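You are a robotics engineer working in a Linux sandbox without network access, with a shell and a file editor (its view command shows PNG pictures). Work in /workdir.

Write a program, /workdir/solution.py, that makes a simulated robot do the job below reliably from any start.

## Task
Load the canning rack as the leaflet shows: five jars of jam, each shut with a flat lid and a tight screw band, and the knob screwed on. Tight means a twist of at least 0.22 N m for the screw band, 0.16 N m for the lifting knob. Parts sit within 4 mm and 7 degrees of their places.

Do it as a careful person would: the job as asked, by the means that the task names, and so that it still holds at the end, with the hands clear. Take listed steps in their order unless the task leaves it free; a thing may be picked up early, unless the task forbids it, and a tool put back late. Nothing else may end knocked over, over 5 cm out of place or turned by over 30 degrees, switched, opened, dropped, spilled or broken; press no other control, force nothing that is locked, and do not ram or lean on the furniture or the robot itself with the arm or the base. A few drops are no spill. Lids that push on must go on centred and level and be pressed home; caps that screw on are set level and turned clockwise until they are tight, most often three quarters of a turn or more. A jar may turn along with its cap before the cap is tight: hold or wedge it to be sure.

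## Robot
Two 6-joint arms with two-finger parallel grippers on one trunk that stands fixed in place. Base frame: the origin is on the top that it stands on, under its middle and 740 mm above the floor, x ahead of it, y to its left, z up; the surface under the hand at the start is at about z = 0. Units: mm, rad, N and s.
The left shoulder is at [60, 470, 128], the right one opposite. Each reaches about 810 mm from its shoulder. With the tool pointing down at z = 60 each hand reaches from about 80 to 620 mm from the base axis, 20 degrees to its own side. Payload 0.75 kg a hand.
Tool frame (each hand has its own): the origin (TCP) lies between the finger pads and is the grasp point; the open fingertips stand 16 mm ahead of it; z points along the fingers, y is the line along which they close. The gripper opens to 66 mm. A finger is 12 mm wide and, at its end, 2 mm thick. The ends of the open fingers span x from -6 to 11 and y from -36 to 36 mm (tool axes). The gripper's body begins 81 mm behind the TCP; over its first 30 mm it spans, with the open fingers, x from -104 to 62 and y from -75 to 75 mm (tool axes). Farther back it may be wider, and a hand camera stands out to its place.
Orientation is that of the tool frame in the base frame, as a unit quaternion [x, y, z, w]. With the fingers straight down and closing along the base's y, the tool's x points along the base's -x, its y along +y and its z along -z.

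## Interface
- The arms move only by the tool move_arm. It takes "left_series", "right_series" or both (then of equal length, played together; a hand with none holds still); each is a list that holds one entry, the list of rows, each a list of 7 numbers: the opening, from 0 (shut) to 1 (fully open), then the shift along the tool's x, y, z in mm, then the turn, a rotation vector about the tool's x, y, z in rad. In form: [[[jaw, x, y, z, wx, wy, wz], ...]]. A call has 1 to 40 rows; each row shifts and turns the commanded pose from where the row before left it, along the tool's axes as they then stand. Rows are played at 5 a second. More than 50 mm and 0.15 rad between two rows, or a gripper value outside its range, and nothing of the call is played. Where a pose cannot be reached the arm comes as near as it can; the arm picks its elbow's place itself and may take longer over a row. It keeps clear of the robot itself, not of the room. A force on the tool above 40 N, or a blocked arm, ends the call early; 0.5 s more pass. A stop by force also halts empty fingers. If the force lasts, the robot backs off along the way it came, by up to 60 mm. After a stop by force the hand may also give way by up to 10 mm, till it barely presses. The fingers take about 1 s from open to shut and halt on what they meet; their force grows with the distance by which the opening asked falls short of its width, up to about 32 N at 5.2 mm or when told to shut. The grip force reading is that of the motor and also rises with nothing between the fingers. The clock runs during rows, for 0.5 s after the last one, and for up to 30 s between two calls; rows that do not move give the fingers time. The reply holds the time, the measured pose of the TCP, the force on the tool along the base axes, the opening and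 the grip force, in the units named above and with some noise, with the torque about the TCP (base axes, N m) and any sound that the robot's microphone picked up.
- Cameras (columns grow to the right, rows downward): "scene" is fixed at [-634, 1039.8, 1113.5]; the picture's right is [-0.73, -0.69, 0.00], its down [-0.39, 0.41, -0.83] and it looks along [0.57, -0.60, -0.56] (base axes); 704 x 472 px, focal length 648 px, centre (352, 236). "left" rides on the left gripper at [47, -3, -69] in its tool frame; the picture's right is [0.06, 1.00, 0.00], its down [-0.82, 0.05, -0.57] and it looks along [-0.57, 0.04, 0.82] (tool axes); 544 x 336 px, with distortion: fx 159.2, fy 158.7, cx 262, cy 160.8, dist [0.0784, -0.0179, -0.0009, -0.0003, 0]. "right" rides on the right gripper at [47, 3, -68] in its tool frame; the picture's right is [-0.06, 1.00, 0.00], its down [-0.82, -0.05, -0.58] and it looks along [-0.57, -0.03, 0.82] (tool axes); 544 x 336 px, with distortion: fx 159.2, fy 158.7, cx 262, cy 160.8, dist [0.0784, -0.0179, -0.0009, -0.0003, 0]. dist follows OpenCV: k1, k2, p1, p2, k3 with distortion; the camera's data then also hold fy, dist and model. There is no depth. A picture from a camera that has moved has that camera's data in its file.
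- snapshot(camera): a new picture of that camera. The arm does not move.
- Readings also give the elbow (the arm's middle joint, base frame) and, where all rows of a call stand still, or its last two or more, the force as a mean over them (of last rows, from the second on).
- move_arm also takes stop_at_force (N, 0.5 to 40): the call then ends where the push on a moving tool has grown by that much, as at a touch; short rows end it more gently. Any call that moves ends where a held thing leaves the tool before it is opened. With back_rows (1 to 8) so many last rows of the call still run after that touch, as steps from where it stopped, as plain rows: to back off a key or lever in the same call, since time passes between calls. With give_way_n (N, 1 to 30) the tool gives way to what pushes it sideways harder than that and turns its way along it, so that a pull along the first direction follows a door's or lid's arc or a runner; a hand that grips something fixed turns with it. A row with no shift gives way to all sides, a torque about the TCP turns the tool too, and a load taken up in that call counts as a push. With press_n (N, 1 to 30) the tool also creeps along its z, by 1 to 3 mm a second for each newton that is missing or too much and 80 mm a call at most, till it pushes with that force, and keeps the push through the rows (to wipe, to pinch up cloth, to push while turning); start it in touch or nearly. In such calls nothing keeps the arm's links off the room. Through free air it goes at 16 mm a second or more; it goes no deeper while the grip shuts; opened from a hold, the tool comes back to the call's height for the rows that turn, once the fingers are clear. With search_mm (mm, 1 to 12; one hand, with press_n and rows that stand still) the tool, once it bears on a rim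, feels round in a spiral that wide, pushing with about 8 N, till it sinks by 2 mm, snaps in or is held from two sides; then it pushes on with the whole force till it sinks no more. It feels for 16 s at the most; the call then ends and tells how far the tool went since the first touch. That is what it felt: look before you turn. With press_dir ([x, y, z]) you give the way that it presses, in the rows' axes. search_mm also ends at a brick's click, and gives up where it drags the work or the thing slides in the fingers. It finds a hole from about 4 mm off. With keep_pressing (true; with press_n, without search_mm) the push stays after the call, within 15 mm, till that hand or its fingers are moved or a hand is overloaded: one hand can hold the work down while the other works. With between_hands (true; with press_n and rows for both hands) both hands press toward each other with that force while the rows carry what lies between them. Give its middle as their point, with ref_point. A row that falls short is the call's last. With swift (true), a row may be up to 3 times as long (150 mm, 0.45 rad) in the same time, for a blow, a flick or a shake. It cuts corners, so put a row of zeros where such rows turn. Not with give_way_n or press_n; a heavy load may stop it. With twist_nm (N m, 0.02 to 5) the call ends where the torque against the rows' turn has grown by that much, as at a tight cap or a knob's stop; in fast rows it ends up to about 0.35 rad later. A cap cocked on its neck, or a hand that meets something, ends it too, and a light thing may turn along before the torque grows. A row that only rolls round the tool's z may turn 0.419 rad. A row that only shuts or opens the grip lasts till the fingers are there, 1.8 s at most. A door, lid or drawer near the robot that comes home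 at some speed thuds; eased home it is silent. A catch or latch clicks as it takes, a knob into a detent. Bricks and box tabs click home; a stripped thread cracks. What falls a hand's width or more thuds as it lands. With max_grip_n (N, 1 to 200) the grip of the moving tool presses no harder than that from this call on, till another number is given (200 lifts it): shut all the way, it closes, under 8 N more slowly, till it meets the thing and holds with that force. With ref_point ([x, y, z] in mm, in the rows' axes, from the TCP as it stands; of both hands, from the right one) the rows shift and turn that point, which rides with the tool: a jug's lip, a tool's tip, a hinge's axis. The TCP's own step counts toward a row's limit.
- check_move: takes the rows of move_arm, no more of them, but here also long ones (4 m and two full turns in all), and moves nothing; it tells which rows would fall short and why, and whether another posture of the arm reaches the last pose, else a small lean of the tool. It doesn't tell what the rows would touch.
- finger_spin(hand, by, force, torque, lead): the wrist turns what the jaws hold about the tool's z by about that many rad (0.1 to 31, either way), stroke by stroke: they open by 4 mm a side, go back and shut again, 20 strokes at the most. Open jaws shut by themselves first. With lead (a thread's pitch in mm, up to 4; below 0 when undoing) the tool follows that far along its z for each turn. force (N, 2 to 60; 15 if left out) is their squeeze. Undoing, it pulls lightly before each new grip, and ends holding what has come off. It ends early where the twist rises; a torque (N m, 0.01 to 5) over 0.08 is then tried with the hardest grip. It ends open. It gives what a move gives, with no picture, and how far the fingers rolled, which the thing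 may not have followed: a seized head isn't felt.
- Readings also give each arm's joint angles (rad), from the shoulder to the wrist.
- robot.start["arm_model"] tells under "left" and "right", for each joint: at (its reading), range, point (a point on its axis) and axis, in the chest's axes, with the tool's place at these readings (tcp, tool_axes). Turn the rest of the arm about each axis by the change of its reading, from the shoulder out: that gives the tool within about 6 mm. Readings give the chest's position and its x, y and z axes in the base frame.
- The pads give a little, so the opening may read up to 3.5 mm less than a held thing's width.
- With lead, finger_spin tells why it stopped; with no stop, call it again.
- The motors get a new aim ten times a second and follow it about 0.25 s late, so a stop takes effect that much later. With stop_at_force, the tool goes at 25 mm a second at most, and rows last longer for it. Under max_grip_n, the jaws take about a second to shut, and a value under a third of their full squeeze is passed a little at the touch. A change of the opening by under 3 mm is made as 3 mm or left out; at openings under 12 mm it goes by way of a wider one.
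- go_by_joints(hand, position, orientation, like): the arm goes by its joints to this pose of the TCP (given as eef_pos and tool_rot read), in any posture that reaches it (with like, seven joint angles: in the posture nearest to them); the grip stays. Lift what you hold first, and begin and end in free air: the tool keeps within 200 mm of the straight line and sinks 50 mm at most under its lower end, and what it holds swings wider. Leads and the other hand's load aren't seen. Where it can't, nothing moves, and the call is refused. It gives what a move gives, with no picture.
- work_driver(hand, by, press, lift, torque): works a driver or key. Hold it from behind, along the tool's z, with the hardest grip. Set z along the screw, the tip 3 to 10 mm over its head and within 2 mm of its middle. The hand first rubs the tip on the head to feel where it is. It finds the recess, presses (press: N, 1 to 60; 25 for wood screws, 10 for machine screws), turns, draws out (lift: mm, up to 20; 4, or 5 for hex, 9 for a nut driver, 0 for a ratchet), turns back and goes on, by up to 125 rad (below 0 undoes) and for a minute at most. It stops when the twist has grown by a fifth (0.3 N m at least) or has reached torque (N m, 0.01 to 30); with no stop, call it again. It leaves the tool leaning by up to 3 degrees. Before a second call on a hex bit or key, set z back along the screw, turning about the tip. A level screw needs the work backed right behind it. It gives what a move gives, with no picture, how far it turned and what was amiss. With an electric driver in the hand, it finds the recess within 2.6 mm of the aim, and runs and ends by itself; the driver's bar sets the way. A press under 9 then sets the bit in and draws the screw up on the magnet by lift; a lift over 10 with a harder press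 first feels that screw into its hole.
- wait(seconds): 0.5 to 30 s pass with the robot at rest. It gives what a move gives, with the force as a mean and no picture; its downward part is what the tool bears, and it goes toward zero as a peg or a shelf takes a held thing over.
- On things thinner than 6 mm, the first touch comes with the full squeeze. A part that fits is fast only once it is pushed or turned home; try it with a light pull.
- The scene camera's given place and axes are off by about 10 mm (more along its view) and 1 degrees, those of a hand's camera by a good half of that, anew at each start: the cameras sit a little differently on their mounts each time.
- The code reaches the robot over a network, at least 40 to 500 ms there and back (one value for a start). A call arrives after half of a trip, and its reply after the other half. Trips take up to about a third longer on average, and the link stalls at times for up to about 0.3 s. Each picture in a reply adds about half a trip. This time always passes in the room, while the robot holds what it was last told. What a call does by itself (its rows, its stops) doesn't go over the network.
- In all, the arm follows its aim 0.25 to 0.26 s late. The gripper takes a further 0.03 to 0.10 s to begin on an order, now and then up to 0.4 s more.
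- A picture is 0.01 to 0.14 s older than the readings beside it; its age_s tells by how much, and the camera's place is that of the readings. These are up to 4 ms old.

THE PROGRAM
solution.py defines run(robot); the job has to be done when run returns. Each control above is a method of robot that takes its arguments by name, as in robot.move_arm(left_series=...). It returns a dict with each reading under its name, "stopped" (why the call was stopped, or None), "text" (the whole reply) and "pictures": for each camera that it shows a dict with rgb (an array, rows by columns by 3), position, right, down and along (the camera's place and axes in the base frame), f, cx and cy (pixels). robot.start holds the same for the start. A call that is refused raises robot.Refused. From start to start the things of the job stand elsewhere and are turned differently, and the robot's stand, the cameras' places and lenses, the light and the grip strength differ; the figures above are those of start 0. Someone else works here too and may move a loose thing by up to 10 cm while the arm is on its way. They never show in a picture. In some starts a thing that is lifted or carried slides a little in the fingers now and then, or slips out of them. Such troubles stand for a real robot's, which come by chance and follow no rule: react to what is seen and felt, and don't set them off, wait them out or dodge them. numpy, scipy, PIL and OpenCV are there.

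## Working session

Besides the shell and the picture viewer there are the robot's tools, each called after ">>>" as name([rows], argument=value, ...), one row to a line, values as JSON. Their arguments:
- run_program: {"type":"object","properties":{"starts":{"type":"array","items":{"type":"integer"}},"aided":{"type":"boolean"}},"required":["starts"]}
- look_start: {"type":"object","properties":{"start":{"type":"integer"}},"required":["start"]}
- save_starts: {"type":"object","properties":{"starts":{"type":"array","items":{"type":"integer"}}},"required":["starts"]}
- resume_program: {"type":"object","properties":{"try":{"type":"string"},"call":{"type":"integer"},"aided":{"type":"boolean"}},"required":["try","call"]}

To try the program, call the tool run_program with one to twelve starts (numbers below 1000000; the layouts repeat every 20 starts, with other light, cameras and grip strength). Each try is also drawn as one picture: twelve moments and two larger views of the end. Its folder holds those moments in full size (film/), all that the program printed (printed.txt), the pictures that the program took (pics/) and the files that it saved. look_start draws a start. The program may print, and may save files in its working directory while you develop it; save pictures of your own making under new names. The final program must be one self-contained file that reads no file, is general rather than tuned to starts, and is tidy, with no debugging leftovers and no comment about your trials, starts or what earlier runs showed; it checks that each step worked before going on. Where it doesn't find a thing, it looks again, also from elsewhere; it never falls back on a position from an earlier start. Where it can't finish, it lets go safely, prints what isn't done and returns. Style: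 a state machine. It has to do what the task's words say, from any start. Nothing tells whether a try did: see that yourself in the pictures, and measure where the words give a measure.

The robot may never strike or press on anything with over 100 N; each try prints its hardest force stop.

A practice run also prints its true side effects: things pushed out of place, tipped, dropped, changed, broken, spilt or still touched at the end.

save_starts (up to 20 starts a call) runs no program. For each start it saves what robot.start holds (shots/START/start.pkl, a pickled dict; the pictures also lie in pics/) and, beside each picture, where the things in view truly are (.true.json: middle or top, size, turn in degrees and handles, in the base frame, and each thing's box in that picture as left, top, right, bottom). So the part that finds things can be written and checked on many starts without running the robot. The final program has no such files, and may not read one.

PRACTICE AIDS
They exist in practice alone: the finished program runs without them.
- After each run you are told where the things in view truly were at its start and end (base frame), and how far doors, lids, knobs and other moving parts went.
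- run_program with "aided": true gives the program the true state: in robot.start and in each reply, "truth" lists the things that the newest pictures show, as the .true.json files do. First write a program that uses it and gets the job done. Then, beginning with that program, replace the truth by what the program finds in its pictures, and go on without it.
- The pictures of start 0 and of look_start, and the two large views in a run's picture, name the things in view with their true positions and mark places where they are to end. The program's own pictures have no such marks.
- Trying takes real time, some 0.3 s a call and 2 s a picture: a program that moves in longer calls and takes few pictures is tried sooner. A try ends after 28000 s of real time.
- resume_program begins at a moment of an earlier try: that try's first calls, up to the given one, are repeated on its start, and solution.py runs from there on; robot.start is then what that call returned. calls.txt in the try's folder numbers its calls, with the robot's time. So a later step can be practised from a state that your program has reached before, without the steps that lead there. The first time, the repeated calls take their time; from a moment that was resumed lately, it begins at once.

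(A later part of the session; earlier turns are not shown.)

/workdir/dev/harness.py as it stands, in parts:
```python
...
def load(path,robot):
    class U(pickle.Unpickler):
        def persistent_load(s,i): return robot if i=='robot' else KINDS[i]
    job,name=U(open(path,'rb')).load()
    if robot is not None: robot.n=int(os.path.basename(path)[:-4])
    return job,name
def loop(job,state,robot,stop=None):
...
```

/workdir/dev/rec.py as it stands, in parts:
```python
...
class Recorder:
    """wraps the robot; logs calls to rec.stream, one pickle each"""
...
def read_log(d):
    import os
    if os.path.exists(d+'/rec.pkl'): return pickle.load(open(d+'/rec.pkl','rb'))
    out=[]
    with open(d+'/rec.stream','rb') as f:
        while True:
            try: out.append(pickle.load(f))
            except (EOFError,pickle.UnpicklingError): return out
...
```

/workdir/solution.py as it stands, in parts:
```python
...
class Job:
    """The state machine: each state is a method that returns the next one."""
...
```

View /workdir/runs/043_start263/film.png

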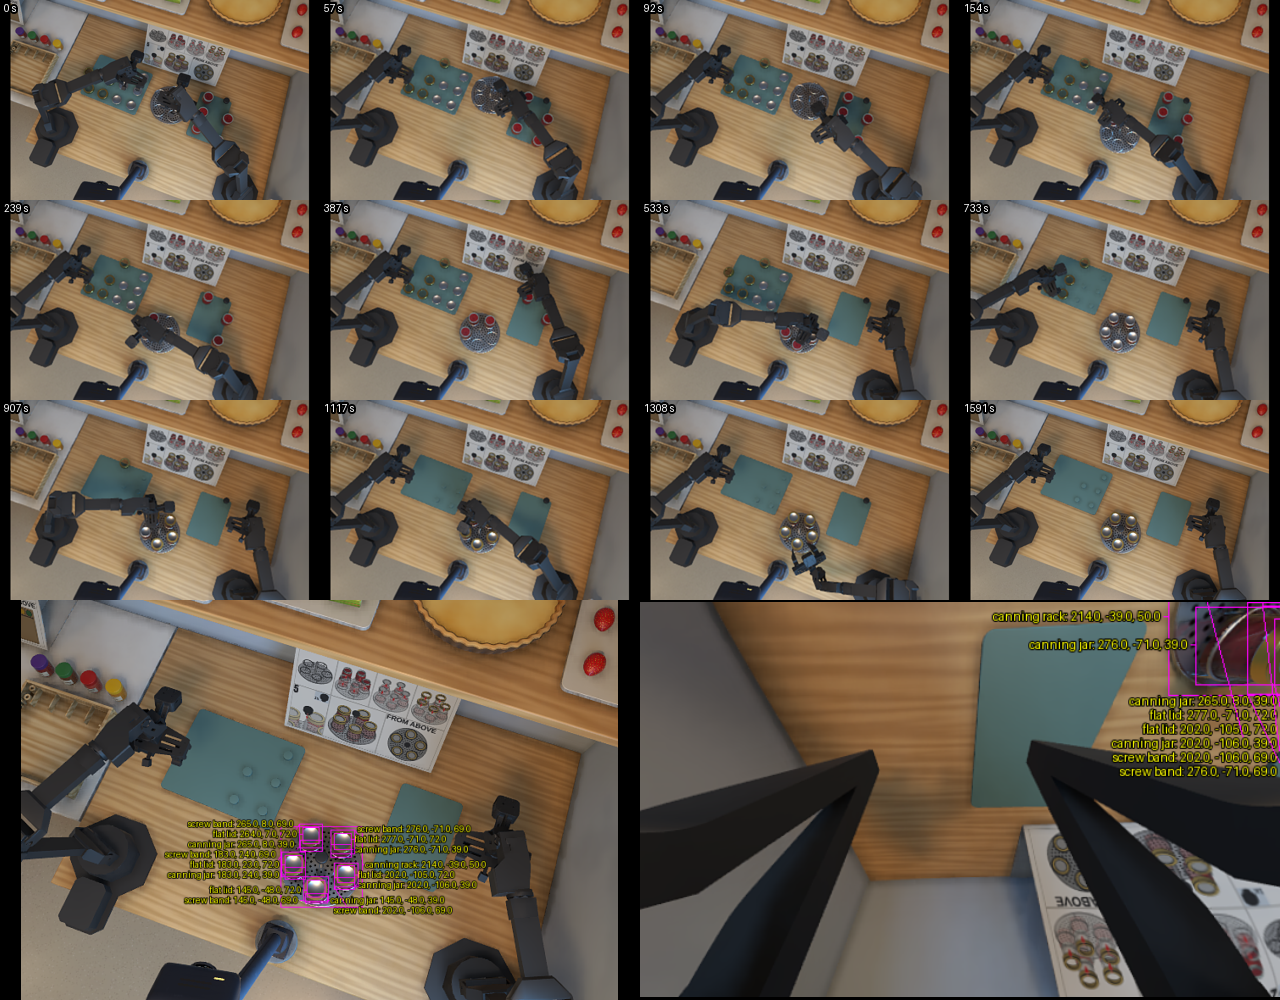

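```bash
cd /workdir; ls runs/043_start263 runs/043_start263/film; ls runs/043_start263/pics | head -80 | tr '\n' ' '; sed -n 1,100p runs/043_start263/calls.txt | cut -c1-170
```

```text
runs/043_start263:
calls.txt
film
film.png
pics
printed.txt
solution.py

runs/043_start263/film:
00_0s.png
01_57s.png
02_92s.png
03_154s.png
04_239s.png
05_387s.png
06_533s.png
07_733s.png
08_907s.png
09_1117s.png
10_1308s.png
11_1591s.png
000_left.json 000_left.png 000_right.json 000_right.png 000_scene.json 000_scene.png 001_right.json 001_right.png 003_right.json 003_right.png 005_right.json 005_right.png 008_left.json 008_left.png 010_left.json 010_left.png 012_left.json 012_left.png 018_left.json 018_left.png 020_left.json 020_left.png 023_left.json 023_left.png 025_left.json 025_left.png 028_left.json 028_left.png 032_right.json 032_right.png 034_right.json 034_right.png 037_right.json 037_right.png 039_right.json 039_right.png 042_right.json 042_right.png 044_right.json 044_right.png 047_right.json 047_right.png 049_right.json 049_right.png 052_right.json 052_right.png 067_right.json 067_right.png 070_right.json 070_right.png 072_right.json 072_right.png 075_right.json 075_right.png 091_right.json 091_right.png 093_right.json 093_right.png 096_right.json 096_right.png 107_right.json 107_right.png 110_right.json 110_right.png 119_right.json 119_right.png 121_right.json 121_right.png 124_right.json 124_right.png 132_right.json 132_right.png 134_right.json 134_right.png 144_right.json 144_right.png 153_right.json 153_right.png 162_right.json 162_right.png 1 0.1 s snapshot
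2 1.9 s move_arm
3 2.1 s snapshot
4 3.9 s move_arm
5 4.1 s snapshot
6 6.4 s move_arm
7 6.7 s snapshot
8 8.4 s move_arm
9 8.6 s snapshot
10 10.2 s move_arm
11 10.4 s snapshot
12 12.7 s move_arm
13 15.4 s move_arm
14 19.8 s move_arm
15 19.9 s snapshot
16 23.3 s move_arm
17 23.5 s snapshot
18 28.4 s move_arm
19 28.6 s snapshot
20 32.0 s move_arm
21 32.1 s snapshot
22 34.8 s move_arm
23 35.0 s snapshot
24 38.3 s move_arm
25 41.1 s move_arm
26 41.2 s snapshot
27 44.8 s move_arm
28 45.0 s snapshot
29 50.2 s move_arm
30 50.4 s snapshot
31 53.8 s move_arm
32 54.0 s snapshot
33 56.6 s move_arm
34 56.8 s snapshot
35 60.5 s move_arm
36 60.7 s snapshot
37 62.8 s move_arm
38 62.9 s snapshot
39 66.0 s move_arm
40 66.2 s snapshot
41 70.2 s move_arm
42 70.4 s snapshot
43 73.6 s move_arm
44 74.9 s move_arm
45 76.2 s move_arm
46 78.0 s move_arm
47 79.5 s move_arm
48 81.0 s move_arm
49 81.9 s move_arm
50 82.8 s move_arm
51 85.5 s move_arm
52 87.4 s move_arm
53 90.1 s move_arm
54 90.3 s snapshot
55 92.4 s move_arm
56 92.5 s snapshot
57 95.7 s move_arm
58 95.8 s snapshot
59 99.9 s move_arm
60 100.1 s snapshot
61 103.1 s move_arm
62 104.4 s move_arm
63 105.7 s move_arm
64 107.6 s move_arm
65 109.1 s move_arm
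66 110.4 s move_arm
67 113.9 s move_arm
68 115.2 s move_arm
69 116.8 s move_arm
70 119.1 s move_arm
71 121.0 s move_arm
72 122.5 s move_arm
73 122.7 s snapshot
74 125.6 s move_arm
75 125.8 s snapshot
76 127.7 s move_arm
77 127.9 s snapshot
78 128.9 s move_arm
79 130.6 s move_arm
80 132.1 s move_arm
81 133.4 s move_arm
82 134.7 s move_arm
83 135.9 s move_arm
84 137.2 s move_arm
85 138.7 s move_arm
86 140.4 s move_arm
87 140.6 s snapshot
88 145.8 s move_arm
89 145.9 s snapshot
90 148.0 s move_arm
91 149.3 s move_arm
92 151.2 s move_arm
93 152.9 s move_arm
94 154.4 s move_arm
95 156.3 s move_arm
96 158.4 s move_arm
97 158.6 s snapshot
98 161.6 s move_arm
99 161.8 s snapshot
100 164.1 s move_arm
```

```bash
cd /workdir && cat dev/full.py dev/res.py dev/harness.py; python3 - <<'EOF'
import cv2,glob,numpy as np
f=sorted(glob.glob('runs/043_start260/film/*'))[-1]; print(cv2.imread(f).shape)
tiles=[]
for s in range(260,272):
    im=cv2.imread(sorted(glob.glob(f'runs/043_start{s}/film/*'))[-1])
    h,w=im.shape[:2]
    t=cv2.resize(im[int(h*.48):int(h*.85),int(w*.36):int(w*.66)],(400,320),interpolation=cv2.INTER_CUBIC)
    cv2.putText(t,str(s),(5,20),0,.7,(255,255,255),2); tiles.append(t)
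cv2.imwrite('v/ends043.png',np.vstack([np.hstack(tiles[i:i+4]) for i in (0,4,8)]))
EOF
```

```text
import sys; sys.path.insert(0,'/workdir/dev')
from exp import *
def run(robot):
    robot=Recorder(robot); job=Job(robot); loop(job,job.fit_cameras,robot); print(' '*2600+'.')
import sys,os; sys.path.insert(0,'/workdir/dev')
from exp import *
CKS={217:'037_start217/ck/380.pkl',204:'034_start204/ck/249.pkl'}
def run(robot):
    robot=Recorder(robot); job,name=load('/workdir/runs/'+CKS[int(os.getcwd().split('start')[-1])],robot)
    for s in job.slots+[job.post]:
        for k,v in vars(Slot(s.place)).items(): s.__dict__.setdefault(k,v)
    job.loose[LID]=[]; was=sum(s.stage for s in job.slots); n=robot.n
    loop(job,getattr(job,name),robot,stop=lambda j,s:sum(x.stage for x in j.slots)>was or robot.n>n+130); print(' '*2600+'.')
"""dev only: runs a Job with checkpoints; resumes from a checkpoint"""
import sys,pickle,traceback,time,os,json; sys.path.insert(0,'/workdir/dev')
import core
from core import *
from rec import Recorder
np.set_printoptions(precision=2,suppress=True,linewidth=200)
KINDS={k.name:k for k in (JAR,LID,BAND,KNOB,SEAL,CUP)}
class P(pickle.Pickler):
    def persistent_id(s,o):
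        if isinstance(o,Recorder): return 'robot'
        if isinstance(o,Kind): return o.name
def save(job,state,robot):
    os.makedirs('ck',exist_ok=True); P(open('ck/%03d.pkl'%robot.n,'wb')).dump((job,state.__name__ if state else None))
def load(path,robot):
    class U(pickle.Unpickler):
        def persistent_load(s,i): return robot if i=='robot' else KINDS[i]
    job,name=U(open(path,'rb')).load()
    if robot is not None: robot.n=int(os.path.basename(path)[:-4])
    return job,name
def loop(job,state,robot,stop=None):
    try:
        while state:
            save(job,state,robot); print('[%d] %s'%(robot.n,state.__name__),job.kind.name if job.kind else '',job.slots.index(job.slot) if job.slot in job.slots else '','t=%.0f'%max(h.reply['time'] for h in job.hands.values()),flush=True)
            if stop and stop(job,state): break
            robot.tag=state.__name__
            state=job.step(state)
        save(job,state,robot); print('[%d] end'%robot.n,[s.stage for s in job.slots],job.post.stage)
    except Exception: traceback.print_exc(file=sys.stdout)
    finally: robot.save()
(400, 640, 3)
```

View /workdir/v/ends043.png

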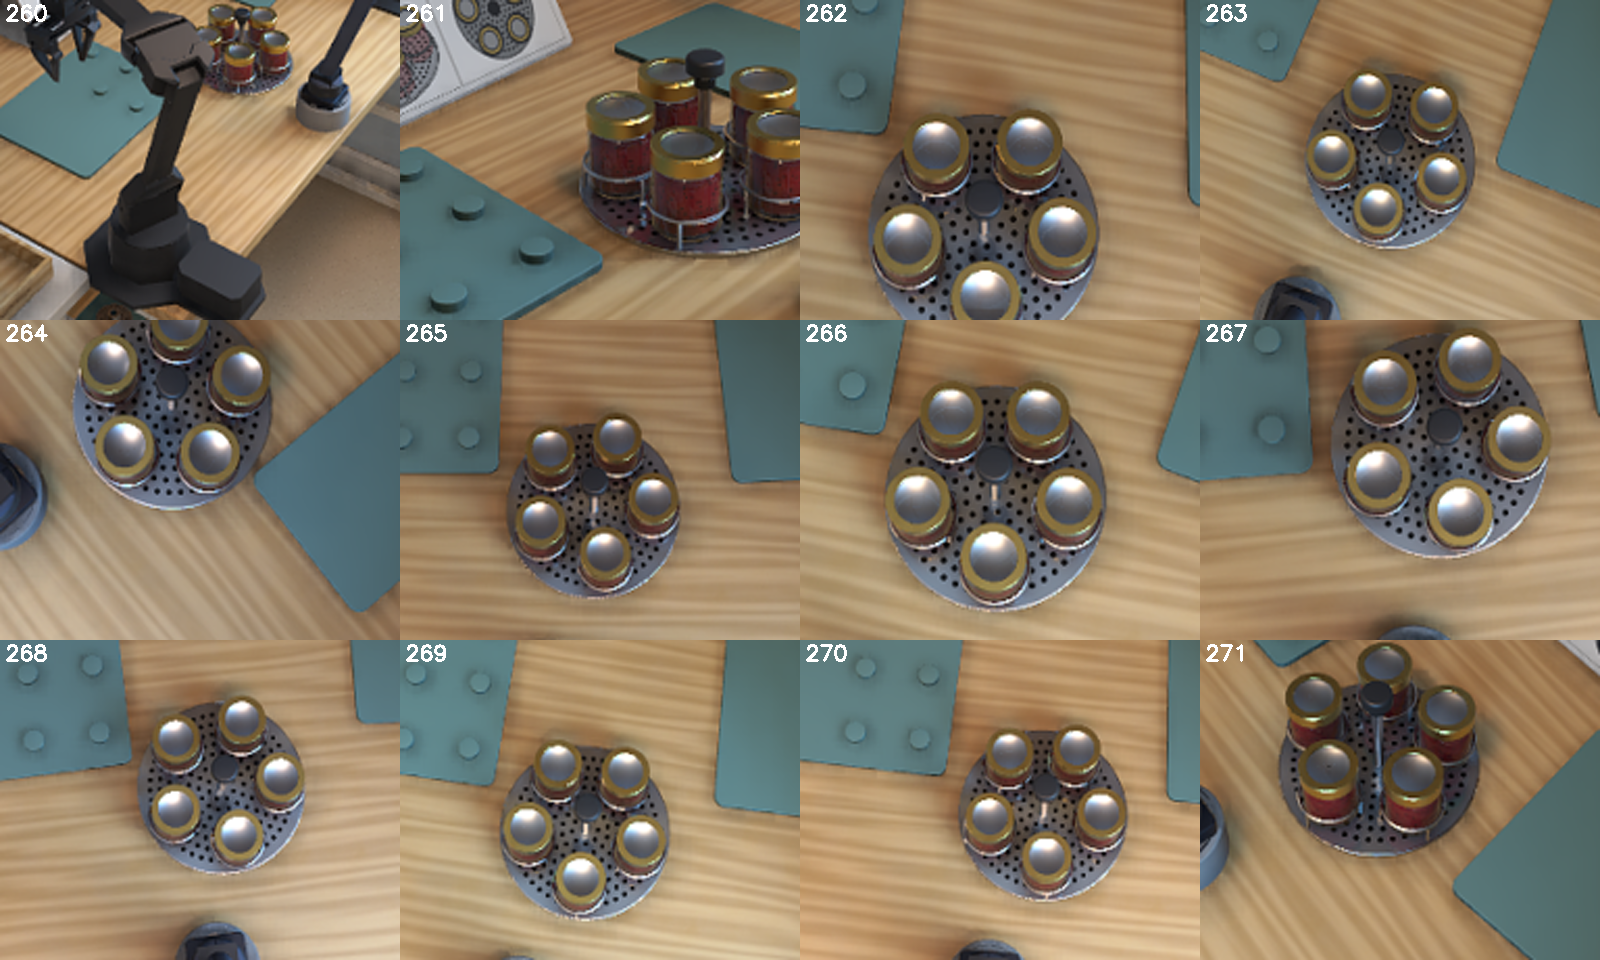

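```bash
cd /workdir && cat dev/rec.py dev/exp.py; cat > dev/jars.py <<'EOF'
import sys; sys.path.insert(0,'/workdir/dev')
from exp import *
def run(robot):
    robot=Recorder(robot); job=Job(robot); loop(job,job.fit_cameras,robot,stop=lambda j,s:min(x.stage for x in j.slots)>0); print(' '*2600+'.')
EOF
cp dev/jars.py solution.py
```

```text
import pickle, zlib, numpy as np
class Recorder:
    """wraps the robot; logs calls to rec.stream, one pickle each"""
    def __init__(s,robot,keep_truth=True):
        s._r=robot; s.start=robot.start; s.Refused=robot.Refused; s.tag=None; s.truth=robot.start.get('truth'); s.n=0
        s.f=open('rec.stream','wb'); pickle.dump(('start',{},robot.start),s.f)
    def __getattr__(s,name):
        f=getattr(s._r,name)
        def g(**k):
            r=f(**k); s.n+=1; pickle.dump((name,dict(k,tag=s.tag,n=s.n),r),s.f); s.f.flush()
            for l in r.get('text','').splitlines():
                if not l.startswith(('left','right','chest','time','taken','stops so far','hardest press')): print('    NOTE',s.n,l[:150])
            if r.get('truth') is not None: s.truth=r['truth']
            return r
        return g
    def save(s): s.f.flush()
def read_log(d):
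    import os
    if os.path.exists(d+'/rec.pkl'): return pickle.load(open(d+'/rec.pkl','rb'))
    out=[]
    with open(d+'/rec.stream','rb') as f:
        while True:
            try: out.append(pickle.load(f))
            except (EOFError,pickle.UnpicklingError): return out
def shots(path):
    """[(tag, side, picture, last move reply, truth)]"""
    log=pickle.load(open(path,'rb')); last=log[0][2]; out=[]
    for n,k,r in log[1:]:
        if n=='snapshot': out.append((k['tag'],k['camera'],r['pictures'][k['camera']],last,r.get('truth')))
        elif 'time' in r: last=r
    return log[0][2],out
from harness import *
def tr(robot,near):
    s=''; y={}
    for t in sorted(robot.truth or [],key=lambda t:t['name']):
        m=np.array(t['centre'])
        if (np.linalg.norm(m[:2]-near[:2])<25 or 'rack' in t['name']) and 'lid' not in t['name']: s+=' %s %s y%d t%d'%(t['name'][-4:],m.astype(int),t['yaw'],t['tilt']); y[t['name'][-3:]]=t['yaw']
    return s+(' rel %d'%((y['jar']-y['and'])%360) if 'jar' in y and 'and' in y else '')
def end(robot):
    robot.save(); print('\n'*3+' '*2000)
```

>>> run_program(starts=[263])

```text
start 263: the program ran to its end; ended at 352 s after 203 calls; force stops 0; side effects: none; picture: runs/044_start263/film.png
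truly, at the start (base frame, mm): canning rack middle [371.0, -35.0, 50.0], turned -93.0 degrees; canning jar middle [286.0, -203.0, 41.0], turned 88.0 degrees; flat lid middle [297.0, 154.0, 19.0], turned 87.0 degrees; canning jar middle [372.0, -206.0, 41.0], turned 88.0 degrees; flat lid middle [381.0, 149.0, 19.0], turned 87.0 degrees; canning jar middle [458.0, -209.0, 41.0], turned 88.0 degrees; flat lid middle [465.0, 145.0, 19.0], turned 87.0 degrees; canning jar middle [260.0, -317.0, 41.0], turned 20.0 degrees; flat lid middle [301.0, 235.0, 19.0], turned 87.0 degrees; canning jar middle [381.0, -333.0, 41.0], turned 56.0 degrees; flat lid middle [385.0, 231.0, 19.0], turned 87.0 degrees; screw band middle [305.0, 317.0, 16.0], turned 87.0 degrees; screw band middle [389.0, 313.0, 16.0], turned 87.0 degrees; screw band middle [510.0, 274.0, 16.0], turned -118.0 degrees; screw band middle [310.0, 399.0, 16.0], turned 87.0 degrees; screw band middle [396.0, 439.0, 14.0], turned 66.0 degrees
truly, at the end (base frame, mm): canning rack middle [213.0, -36.0, 50.0], turned -114.0 degrees; canning jar middle [258.0, 15.0, 39.0], turned 117.0 degrees; flat lid middle [297.0, 154.0, 19.0], turned 87.0 degrees; canning jar middle [178.0, 25.0, 39.0], turned -155.0 degrees; flat lid middle [381.0, 149.0, 19.0], turned 87.0 degrees; canning jar middle [146.0, -49.0, 39.0], turned 88.0 degrees; flat lid middle [465.0, 145.0, 19.0], turned 87.0 degrees; canning jar middle [277.0, -63.0, 39.0], turned 91.0 degrees; flat lid middle [301.0, 235.0, 19.0], turned 87.0 degrees; canning jar middle [207.0, -103.0, 39.0], turned 113.0 degrees; flat lid middle [385.0, 231.0, 19.0], turned 87.0 degrees; screw band middle [305.0, 317.0, 16.0], turned 87.0 degrees; screw band middle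 [389.0, 313.0, 16.0], turned 87.0 degrees; screw band middle [510.0, 274.0, 16.0], turned -118.0 degrees; screw band middle [310.0, 399.0, 16.0], turned 87.0 degrees; screw band middle [396.0, 439.0, 14.0], turned 66.0 degrees
                                                                                                                                                                                                                                                                                                                                                                                                                                                                                                                                                                                                                                                                                                                                                                                                                                                                                                                                                                                                                                                                                                                                                                                                                                                                                                                                                                                                                                                                                                                                                                                                                                                                                                                                                                                                                                                                                                                                                                                                                                                                                                                                                                                                                                                            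                                                                                                                                                                                                                                                                                                                                      .
```

```bash
cd /workdir && sed -n 1,16p runs/044_start263/printed.txt | cut -c1-200; cat > dev/probe.py <<'EOF'
import cv2
def run(robot):
    print(robot.start['text'][:1500])
    for cam in ('scene','right'):
        cv2.imwrite('probe_%s.png'%cam,robot.snapshot(camera=cam)['pictures'][cam]['rgb'][...,::-1])
EOF
cp dev/probe.py solution.py; cat runs/043_start263/pics/042_right.json | head -c 600
```

```text
[0] fit_cameras   t=0
[12] fit_arms   t=13
    misfit [74.21 73.96 73.71 74.03  3.74  0.38  0.86  0.46  0.4   0.28]
    offsets [-0.6  -0.05  0.3   1.88  1.87 -4.32  0.5   0.13  0.23  0.    1.04 -0.45] 10 [289.46   4.72   0.  ]
fit_arms: the sightings of the rack don't agree
    TROUBLE
[34] recover   t=61
[36] fit_arms   t=64
    misfit [0.25 0.86 0.35 0.4  0.8  0.3  0.66 0.43 0.41 0.33]
    offsets [-1.02 -0.1   0.39  1.91  1.85 -4.4   0.16  0.16  0.22  0.01  1.03 -0.54] 10 [292.13   3.44   0.  ]
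[58] fetch_rack   t=114
    fallen? [ 451.86 -208.5    35.5 ] [0.64 0.06 0.76] 0.25
    fallen? [ 262.5  -315.77   35.5 ] [0.83 0.56 0.  ] 0.15
    fallen? [ 273.61 -337.13   35.5 ] [-0.35  0.54  0.76] 0.20
    rack 118 [ 1.   -0.5  -0.11 -0.    0.    0.  ]
    spot [208. -36.   0.] 136.7040599250805
{"position": [303.1, -166.6, 218.1], "right": [-0.7342, 0.6789, -0.0026], "down": [0.5504, 0.5975, 0.5832], "along": [0.3975, 0.4268, -0.8123], "f": 159.2, "cx": 262.0, "cy": 160.8, "fy": 158.7, "dist": [0.0784, -0.0179, -0.0009, -0.0003, 0], "model": "radial", "age_s": 0.1}
```

>>> resume_program(try="043_start263", call=49)

```text
start 263: the program ran to its end; ended at 83 s after 2 calls; force stops 1, the hardest at 40 N; side effects: jam rack is still touched; picture: runs/045_start263/film.png
truly, at the start (base frame, mm): canning rack middle [371.0, -35.0, 50.0], turned -93.0 degrees; canning jar middle [286.0, -203.0, 41.0], turned 88.0 degrees; flat lid middle [297.0, 154.0, 19.0], turned 87.0 degrees; canning jar middle [372.0, -206.0, 41.0], turned 88.0 degrees; flat lid middle [381.0, 149.0, 19.0], turned 87.0 degrees; canning jar middle [458.0, -209.0, 41.0], turned 88.0 degrees; flat lid middle [465.0, 145.0, 19.0], turned 87.0 degrees; canning jar middle [260.0, -317.0, 41.0], turned 20.0 degrees; flat lid middle [301.0, 235.0, 19.0], turned 87.0 degrees; canning jar middle [381.0, -333.0, 41.0], turned 56.0 degrees; flat lid middle [385.0, 231.0, 19.0], turned 87.0 degrees; screw band middle [305.0, 317.0, 16.0], turned 87.0 degrees; screw band middle [389.0, 313.0, 16.0], turned 87.0 degrees; screw band middle [510.0, 274.0, 16.0], turned -118.0 degrees; screw band middle [310.0, 399.0, 16.0], turned 87.0 degrees; screw band middle [396.0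, 439.0, 14.0], turned 66.0 degrees
truly, at the end (base frame, mm): canning rack middle [385.0, -24.0, 50.0], turned -97.0 degrees; canning jar middle [286.0, -203.0, 41.0], turned 88.0 degrees; flat lid middle [297.0, 154.0, 19.0], turned 87.0 degrees; canning jar middle [372.0, -206.0, 41.0], turned 88.0 degrees; flat lid middle [381.0, 149.0, 19.0], turned 87.0 degrees; canning jar middle [458.0, -209.0, 41.0], turned 88.0 degrees; flat lid middle [465.0, 145.0, 19.0], turned 87.0 degrees; canning jar middle [260.0, -317.0, 41.0], turned 20.0 degrees; flat lid middle [301.0, 235.0, 19.0], turned 87.0 degrees; canning jar middle [381.0, -333.0, 41.0], turned 56.0 degrees; flat lid middle [385.0, 231.0, 19.0], turned 87.0 degrees; screw band middle [305.0, 317.0, 16.0], turned 87.0 degrees; screw band middle [389.0, 313.0, 16.0], turned 87.0 degrees; screw band middle [510.0, 274.0, 16.0], turned -118.0 degrees; screw band middle [310.0, 399.0, 16.0], turned 87.0 degrees; screw band middle [396.0, 439.0, 14.0], turned 66.0 degrees
time: 81.9
left_eef_pos: [289.0, 372.7, 217.6]
left_tool_rot: [-0.001, 1.0, 0.002, -0.001]
left_contact_force: [-1.2, 0.6, -2.3]
left_mean force: [-1.93, 0.48, -2.08]
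left_moment: [-0.07, -0.11, 0.0]
left_width: 65.7
left_finger_force: 0.1
left_joint angles: [0.405, -0.361, 0.0, 1.972, -0.003, 1.534, 0.407]
left_elbow: [13.9, 490.1, 429.9]
right_eef_pos: [385.2, -19.5, 79.7]
right_tool_rot: [-0.4, 0.916, 0.016, 0.037]
right_contact_force: [-12.0, -14.6, -4.7]
right_mean force: [-11.83, -14.97, -4.96]
right_moment: [0.27, -0.28, 0.03]
right_width: 10.6
right_finger_force: 32.6
right_joint angles: [0.949, 0.717, 0.0, 0.976, -0.01, 1.37, 0.126]
right_elbow: [201.0, -273.2, 314.8]
left joints allow a turn about the tool's z of: [3.316, -2.618]
chest position: [0.0, 0.1, 127.9]
chest axes: [[1.0, 0.0, 0.0], [0.0, 1.0, 0.0], [0.0, 0.0, 1.0]]
stops so far: 1, the hardest at 40 N
```

View /workdir/runs/045_start263/film.png

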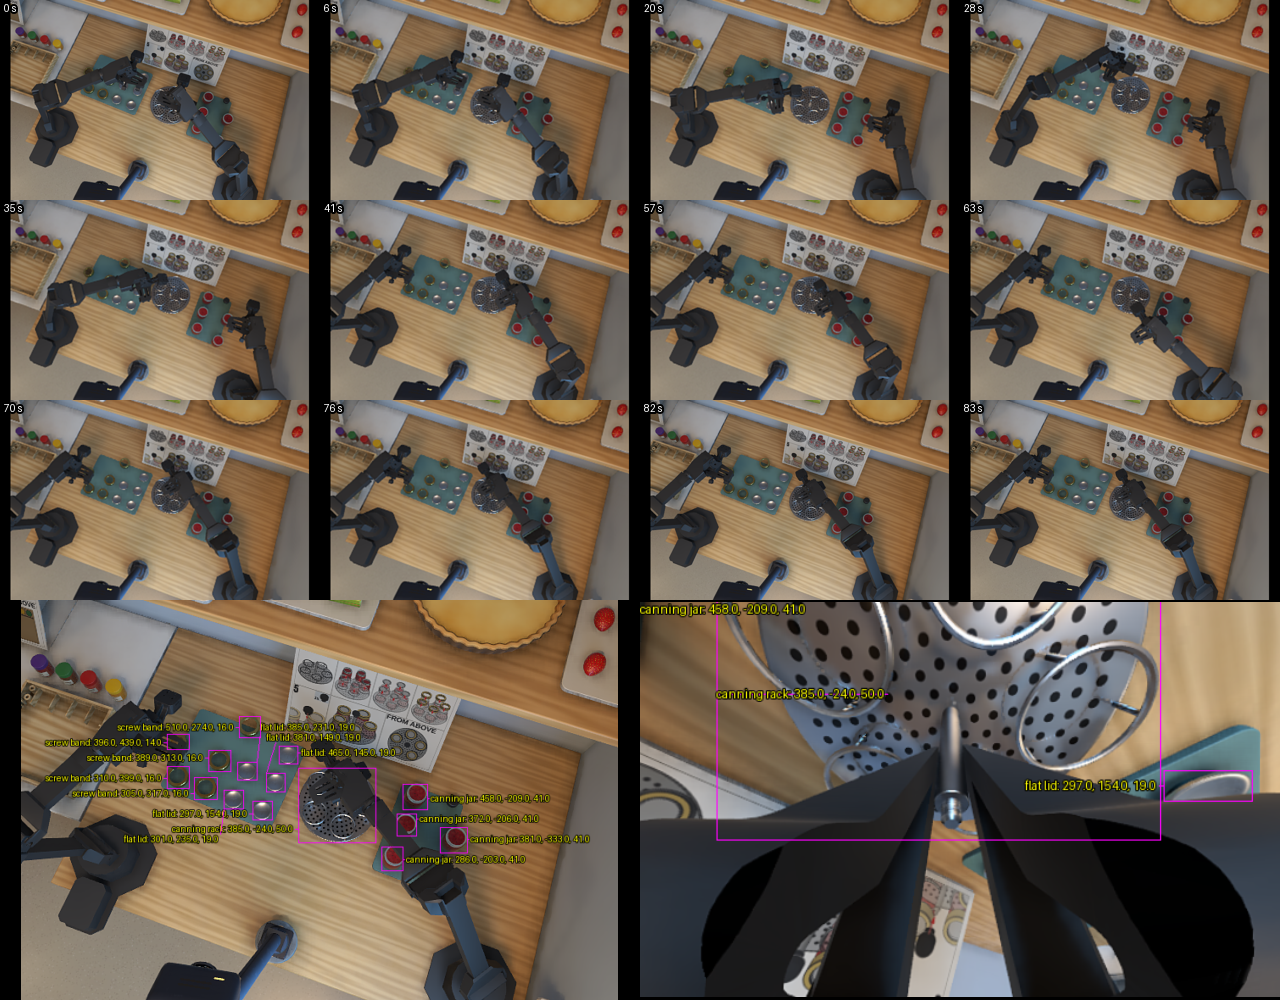

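>>> resume_program(try="043_start263", call=45)

```text
start 263: the program ran to its end; ended at 77 s after 2 calls; force stops 0; side effects: none; picture: runs/046_start263/film.png
truly, at the start (base frame, mm): canning rack middle [371.0, -35.0, 50.0], turned -93.0 degrees; canning jar middle [286.0, -203.0, 41.0], turned 88.0 degrees; flat lid middle [297.0, 154.0, 19.0], turned 87.0 degrees; canning jar middle [372.0, -206.0, 41.0], turned 88.0 degrees; flat lid middle [381.0, 149.0, 19.0], turned 87.0 degrees; canning jar middle [458.0, -209.0, 41.0], turned 88.0 degrees; flat lid middle [465.0, 145.0, 19.0], turned 87.0 degrees; canning jar middle [260.0, -317.0, 41.0], turned 20.0 degrees; flat lid middle [301.0, 235.0, 19.0], turned 87.0 degrees; canning jar middle [381.0, -333.0, 41.0], turned 56.0 degrees; flat lid middle [385.0, 231.0, 19.0], turned 87.0 degrees; screw band middle [305.0, 317.0, 16.0], turned 87.0 degrees; screw band middle [389.0, 313.0, 16.0], turned 87.0 degrees; screw band middle [510.0, 274.0, 16.0], turned -118.0 degrees; screw band middle [310.0, 399.0, 16.0], turned 87.0 degrees; screw band middle [396.0, 439.0, 14.0], turned 66.0 degrees
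truly, at the end (base frame, mm): canning rack middle [425.0, -21.0, 50.0], turned -93.0 degrees; canning jar middle [286.0, -203.0, 41.0], turned 88.0 degrees; flat lid middle [297.0, 154.0, 19.0], turned 87.0 degrees; canning jar middle [372.0, -206.0, 41.0], turned 88.0 degrees; flat lid middle [381.0, 149.0, 19.0], turned 87.0 degrees; canning jar middle [458.0, -209.0, 41.0], turned 88.0 degrees; flat lid middle [465.0, 145.0, 19.0], turned 87.0 degrees; canning jar middle [260.0, -317.0, 41.0], turned 20.0 degrees; flat lid middle [301.0, 235.0, 19.0], turned 87.0 degrees; canning jar middle [381.0, -333.0, 41.0], turned 56.0 degrees; flat lid middle [385.0, 231.0, 19.0], turned 87.0 degrees; screw band middle [305.0, 317.0, 16.0], turned 87.0 degrees; screw band middle [389.0, 313.0, 16.0], turned 87.0 degrees; screw band middle [510.0, 274.0, 16.0], turned -118.0 degrees; screw band middle [310.0, 399.0, 16.0], turned 87.0 degrees; screw band middle [396.0, 439.0, 14.0], turned 66.0 degrees
time: 76.2
left_eef_pos: [289.0, 372.7, 217.5]
left_tool_rot: [-0.001, 1.0, 0.002, -0.001]
left_contact_force: [2.5, -0.9, -0.9]
left_mean force: [1.75, -1.07, -0.56]
left_moment: [-0.04, -0.06, -0.02]
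left_width: 65.7
left_finger_force: 0.1
left_joint angles: [0.405, -0.361, 0.0, 1.972, -0.003, 1.534, 0.407]
left_elbow: [13.9, 490.1, 429.9]
right_eef_pos: [425.8, -16.3, 80.0]
right_tool_rot: [-0.427, 0.902, 0.026, 0.057]
right_contact_force: [15.3, 19.5, 0.9]
right_mean force: [15.58, 19.19, 0.76]
right_moment: [-0.22, 0.16, 0.0]
right_width: 44.9
right_finger_force: 0.1
right_joint angles: [0.894, 0.81, 0.0, 0.808, -0.003, 1.4, 0.01]
right_elbow: [222.0, -269.2, 291.8]
right joints allow a turn about the tool's z of: [2.967, -2.967]
chest position: [0.0, 0.1, 127.9]
chest axes: [[1.0, 0.0, 0.0], [0.0, 1.0, 0.0], [0.0, 0.0, 1.0]]
```

```bash
cd /workdir && cat > dev/probe.py <<'EOF'
def run(robot):
    print('\n'.join(l for l in robot.start['text'].splitlines() if not l.startswith(('left','chest'))))
EOF
cp dev/probe.py solution.py; grep -n "fetch_rack" -A14 runs/044_start263/printed.txt | tail -12 | cut -c1-160; python3 - <<'EOF'
import sys; sys.path.insert(0,'dev')
from rec import read_log
import numpy as np
for n,k,r in read_log('runs/044_start263'):
    if k.get('tag')=='fetch_rack' and n=='move_arm':
        print(k['n'],len(k['right_series'][0]),r['right_eef_pos'],r['right_contact_force'],r['right_moment'],r['right_width'])
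EOF
```

```text
14-    fallen? [ 273.61 -337.13   35.5 ] [-0.35  0.54  0.76] 0.20
15-    rack 118 [ 1.   -0.5  -0.11 -0.    0.    0.  ]
16-    spot [208. -36.   0.] 136.7040599250805
17-    rack 136 [-0.56  0.94  0.32  0.   -0.   -0.  ]
18-    down [0.4  0.5  1.09 0.   0.   0.  ] -0.35603352994924586
19-    rack 158 [ 0.22 -0.5  -1.01 -0.   -0.    0.  ]
20-[77] plan   t=149
21-[77] find jar 1 t=149
22-    guess [ 284.02 -202.99   72.76] [0.01 0.   1.  ] 0.0 0.6725413384254861
23-[79] pick jar 1 t=153
24-    near [ 281.8 -203.8   72.9] [-0.01 -0.01  1.  ] 0.90 1.00 0.0 
25-      inch [-0.75 -1.96 -1.16]
59 6 [203.5, -36.6, 253.1] [-4.7, -12.7, -7.5] [0.31, -0.18, -0.03] 66.0
61 6 [204.6, -158.3, 253.2] [4.4, 9.8, 5.3] [-0.26, 0.18, -0.02] 66.0
63 10 [188.7, -95.4, 252.0] [-3.3, -9.2, -6.6] [0.3, -0.01, 0.01] 66.0
65 18 [288.8, -13.7, 147.0] [-6.7, -12.9, -3.4] [0.06, -0.02, -0.04] 44.9
67 7 [295.6, 8.7, 80.4] [-0.2, 2.1, 4.2] [-0.32, 0.06, 0.04] 44.9
68 3 [296.9, 9.2, 82.1] [9.4, 17.9, -0.3] [-0.25, 0.21, 0.01] 44.9
69 3 [296.4, 8.6, 82.3] [2.7, 5.3, -0.2] [0.3, -0.12, -0.03] 10.6
70 4 [296.2, 7.4, 98.5] [3.0, 6.8, -10.3] [0.15, -0.05, -0.03] 10.6
71 9 [210.4, -31.7, 99.5] [5.8, 16.8, -5.6] [-0.23, 0.14, -0.02] 10.6
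72 3 [211.9, -31.9, 92.4] [0.8, 3.2, -0.3] [-0.29, 0.0, 0.0] 10.6
73 5 [211.9, -30.5, 83.2] [0.4, 1.2, -0.2] [-0.24, 0.16, -0.02] 10.6
74 5 [212.2, -28.6, 87.2] [-1.2, -3.6, -5.1] [0.29, -0.11, 0.0] 66.0
75 6 [213.5, -26.5, 155.3] [0.0, 2.2, -6.1] [0.33, -0.06, 0.02] 66.0
76 4 [195.8, -62.3, 178.9] [5.2, 12.6, 0.6] [0.25, -0.17, 0.03] 66.0
```

>>> resume_program(try="043_start263", call=48)

```text
start 263: the program ran to its end; ended at 81 s after 0 calls; force stops 1, the hardest at 40 N; side effects: jam rack is still touched; picture: runs/047_start263/film.png
truly, at the start (base frame, mm): canning rack middle [371.0, -35.0, 50.0], turned -93.0 degrees; canning jar middle [286.0, -203.0, 41.0], turned 88.0 degrees; flat lid middle [297.0, 154.0, 19.0], turned 87.0 degrees; canning jar middle [372.0, -206.0, 41.0], turned 88.0 degrees; flat lid middle [381.0, 149.0, 19.0], turned 87.0 degrees; canning jar middle [458.0, -209.0, 41.0], turned 88.0 degrees; flat lid middle [465.0, 145.0, 19.0], turned 87.0 degrees; canning jar middle [260.0, -317.0, 41.0], turned 20.0 degrees; flat lid middle [301.0, 235.0, 19.0], turned 87.0 degrees; canning jar middle [381.0, -333.0, 41.0], turned 56.0 degrees; flat lid middle [385.0, 231.0, 19.0], turned 87.0 degrees; screw band middle [305.0, 317.0, 16.0], turned 87.0 degrees; screw band middle [389.0, 313.0, 16.0], turned 87.0 degrees; screw band middle [510.0, 274.0, 16.0], turned -118.0 degrees; screw band middle [310.0, 399.0, 16.0], turned 87.0 degrees; screw band middle [396.0, 439.0, 14.0], turned 66.0 degrees
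truly, at the end (base frame, mm): canning rack middle [384.0, -24.0, 50.0], turned -97.0 degrees; canning jar middle [286.0, -203.0, 41.0], turned 88.0 degrees; flat lid middle [297.0, 154.0, 19.0], turned 87.0 degrees; canning jar middle [372.0, -206.0, 41.0], turned 88.0 degrees; flat lid middle [381.0, 149.0, 19.0], turned 87.0 degrees; canning jar middle [458.0, -209.0, 41.0], turned 88.0 degrees; flat lid middle [465.0, 145.0, 19.0], turned 87.0 degrees; flat lid middle [301.0, 235.0, 19.0], turned 87.0 degrees; canning jar middle [381.0, -333.0, 41.0], turned 56.0 degrees; flat lid middle [385.0, 231.0, 19.0], turned 87.0 degrees; screw band middle [305.0, 317.0, 16.0], turned 87.0 degrees; screw band middle [389.0, 313.0, 16.0], turned 87.0 degrees; screw band middle [510.0, 274.0, 16.0], turned -118.0 degrees; screw band middle [310.0, 399.0, 16.0], turned 87.0 degrees; screw band middle [396.0, 439.0, 14.0], turned 66.0 degrees; lifting knob middle [484.0, -306.0, 21.0], turned 133.0 degrees
time: 81.0
right_eef_pos: [383.6, -18.9, 79.5]
right_tool_rot: [-0.401, 0.915, 0.016, 0.037]
right_contact_force: [-10.4, -13.9, -4.3]
right_moment: [0.17, -0.21, 0.03]
right_width: 10.6
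right_finger_force: 33.0
right_joint angles: [0.953, 0.714, 0.0, 0.981, -0.01, 1.367, 0.127]
right_elbow: [200.1, -273.0, 316.0]
right joints allow a turn about the tool's z of: [2.793, -3.142]
stops so far: 1, the hardest at 40 N
stopped in row 5 (right hand): the force on the tool passed its limit at 40 N (the readings are from after the stop); the commanded pose is now the measured one
```

>>> resume_program(try="043_start263", call=47)

```text
start 263: the program ran to its end; ended at 80 s after 0 calls; force stops 0; side effects: jam rack is still touched; picture: runs/048_start263/film.png
truly, at the start (base frame, mm): canning rack middle [371.0, -35.0, 50.0], turned -93.0 degrees; canning jar middle [286.0, -203.0, 41.0], turned 88.0 degrees; flat lid middle [297.0, 154.0, 19.0], turned 87.0 degrees; canning jar middle [372.0, -206.0, 41.0], turned 88.0 degrees; flat lid middle [381.0, 149.0, 19.0], turned 87.0 degrees; canning jar middle [458.0, -209.0, 41.0], turned 88.0 degrees; flat lid middle [465.0, 145.0, 19.0], turned 87.0 degrees; canning jar middle [260.0, -317.0, 41.0], turned 20.0 degrees; flat lid middle [301.0, 235.0, 19.0], turned 87.0 degrees; canning jar middle [381.0, -333.0, 41.0], turned 56.0 degrees; flat lid middle [385.0, 231.0, 19.0], turned 87.0 degrees; screw band middle [305.0, 317.0, 16.0], turned 87.0 degrees; screw band middle [389.0, 313.0, 16.0], turned 87.0 degrees; screw band middle [510.0, 274.0, 16.0], turned -118.0 degrees; screw band middle [310.0, 399.0, 16.0], turned 87.0 degrees; screw band middle [396.0, 439.0, 14.0], turned 66.0 degrees
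truly, at the end (base frame, mm): canning rack middle [424.0, -22.0, 68.0], turned -93.0 degrees; canning jar middle [286.0, -203.0, 41.0], turned 88.0 degrees; flat lid middle [297.0, 154.0, 19.0], turned 87.0 degrees; canning jar middle [372.0, -206.0, 41.0], turned 88.0 degrees; flat lid middle [381.0, 149.0, 19.0], turned 87.0 degrees; canning jar middle [458.0, -209.0, 41.0], turned 88.0 degrees; flat lid middle [465.0, 145.0, 19.0], turned 87.0 degrees; flat lid middle [301.0, 235.0, 19.0], turned 87.0 degrees; canning jar middle [381.0, -333.0, 41.0], turned 56.0 degrees; flat lid middle [385.0, 231.0, 19.0], turned 87.0 degrees; screw band middle [305.0, 317.0, 16.0], turned 87.0 degrees; screw band middle [389.0, 313.0, 16.0], turned 87.0 degrees; screw band middle [510.0, 274.0, 16.0], turned -118.0 degrees; screw band middle [310.0, 399.0, 16.0], turned 87.0 degrees; screw band middle [396.0, 439.0, 14.0], turned 66.0 degrees; lifting knob middle [484.0, -306.0, 21.0], turned 133.0 degrees
time: 79.5
right_eef_pos: [424.4, -17.7, 98.2]
right_tool_rot: [-0.426, 0.903, 0.024, 0.053]
right_contact_force: [-1.0, -0.9, -10.9]
right_mean force: [-0.7, -1.1, -10.85]
right_moment: [0.26, -0.28, 0.03]
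right_width: 10.6
right_finger_force: 32.6
right_joint angles: [0.894, 0.806, 0.0, 0.75, -0.003, 1.468, 0.012]
right_elbow: [221.0, -269.2, 292.8]
right joints allow a turn about the tool's z of: [2.967, -2.967]
```

```bash
cd /workdir && cp dev/final_043.py solution.py; ls runs/043_start263/pics | wc -l; ls runs/043_start263/pics/*.png | sed 's/.*\///; s/_right.png/r/; s/_left.png/l/' | tr '\n' ' '; sed -n 100,300p runs/043_start263/calls.txt | awk '{printf "%s:%s%s ", $1,$2,($4=="snapshot"?"S":"")}'
```

```text
324
000l 000r 000_scene.png 001r 003r 005r 008l 010l 012l 018l 020l 023l 025l 028l 032r 034r 037r 039r 042r 044r 047r 049r 052r 067r 070r 072r 075r 091r 093r 096r 107r 110r 119r 121r 124r 132r 134r 144r 153r 162r 169r 176r 187r 190r 203r 207r 211r 218r 220r 223r 225r 235r 238r 249r 252r 254r 264r 267r 276r 278r 281r 290r 292r 304r 306r 309r 319r 321r 330r 334l 339l 343l 347l 351l 354l 357l 359l 366l 368l 378l 380l 382l 391l 399l 401l 403l 405l 412l 414l 424l 426l 428l 436l 438l 444l 446l 449l 456l 458l 467l 469l 471l 474l 476l 485l 487l 496l 499l 501l 509l 511l 521l 525l 527l 529l 538l 540l 551l 554l 556l 558l 567l 570l 581l 584l 586l 589l 593l 602l 605l 615l 618l 620l 622l 630l 632l 642l 645l 649r 666r 670r 686r 691r 708r 713r 732r 736r 757r 767l 790l 811l 835r 856r 872r 874r 876r 878r 880r 884r 892r 894r 903r 100:164.1 101:164.4S 102:165.4 103:167.1 104:168.4 105:169.9 106:171.3 107:173.0 108:173.2S 109:180.3 110:180.4S 111:182.5 112:183.8 113:185.1 114:186.8 115:188.5 116:190.2 117:192.3 118:192.5S 119:194.1 120:195.4 121:196.7 122:198.0 123:199.7 124:201.2 125:203.1 126:203.3S 127:205.0 128:206.5 129:207.7 130:209.4 131:211.1 132:212.6 133:214.7 134:214.9S 135:216.5 136:217.8 137:219.7 138:221.2 139:222.9 140:225.0 141:225.2S 142:226.9 143:228.1 144:230.0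 145:231.5 146:233.4 147:233.6S 148:235.3 149:236.8 150:238.1 151:239.4 152:240.7 153:242.3 154:243.8 155:245.3 156:247.4 157:247.6S 158:248.7 159:249.6 160:249.7S 161:256.1 162:257.6 163:258.9 164:260.2 165:261.9 166:263.1 167:265.0 168:267.1 169:271.6 170:272.8 171:273.0S 172:274.2 173:277.0 174:278.3 175:278.5S 176:279.5 177:283.8 178:285.1 179:285.3S 180:286.4 181:287.2 182:288.9 183:290.6 184:293.3 185:293.5S 186:298.9 187:299.1S 188:302.6 189:302.8S 190:305.3 191:305.5S 192:306.5 193:308.2 194:309.5 195:310.8 196:312.1 197:313.4 198:314.7 199:316.2 200:317.9 201:318.1S 202:324.5 203:324.7S 204:326.9 205:328.1 206:329.4 207:330.7 208:332.0 209:333.7 210:335.4 211:337.1 212:339.0 213:341.1 214:341.4S 215:346.0 216:346.1S 217:348.2 218:348.4S 219:349.4 220:351.1 221:352.6 222:353.9 223:355.2 224:356.4 225:357.7 226:359.2 227:360.9 228:361.1S 229:366.8 230:367.0S 231:369.1 232:370.3 233:371.6 234:373.3 235:375.0 236:376.5 237:378.4 238:380.3 239:380.6S 240:385.1 241:385.3S 242:387.1 243:387.3S 244:388.3 245:390.1 246:391.6 247:392.9 248:394.2 249:395.5 250:397.0 251:398.7 252:398.8S 253:406.1 254:406.3S 255:408.4 256:409.9 257:411.2 258:412.5 259:413.8 260:415.4 261:417.1 262:418.6 263:420.5 264:422.6 265:422.8S 266:428.2 267:428.4S 268:431.2 269:431.4S 270:432.5 271:434.1 272:435.6 273:436.9 274:438.2 275:439.5 276:440.8 277:442.3 278:444.0 279:444.1S 280:450.4 281:450.6S 282:452.6 283:453.9 284:455.7 285:457.2 286:459.0 287:460.9 288:463.0 289:464.2S 290:468.6 291:473.2 292:474.5 293:474.7S 294:475.9 295:480.2 296:481.5 297:481.7S 298:482.7 299:485.4 300:486.7 
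```

```bash
cd /workdir && python3 - <<'EOF'
import cv2,numpy as np,json
ns=[107,110,119,121,124,132,134,144,153,162,169,176,187,190,203,207,211,218,220,223]
t=[]
for n in ns:
    im=cv2.imread(f'runs/043_start263/pics/{n:03d}_right.png'); j=json.load(open(f'runs/043_start263/pics/{n:03d}_right.json'))
    im=cv2.resize(im,None,fx=.75,fy=.75,interpolation=cv2.INTER_AREA)
    cv2.putText(im,f"{n} {[round(v) for v in j['position']]}",(5,240),0,.55,(255,255,255),2); t.append(im)
cv2.imwrite('v/a.png',np.vstack([np.hstack(t[i:i+4]) for i in range(0,20,4)]))
EOF
```

```text
(no output)
```

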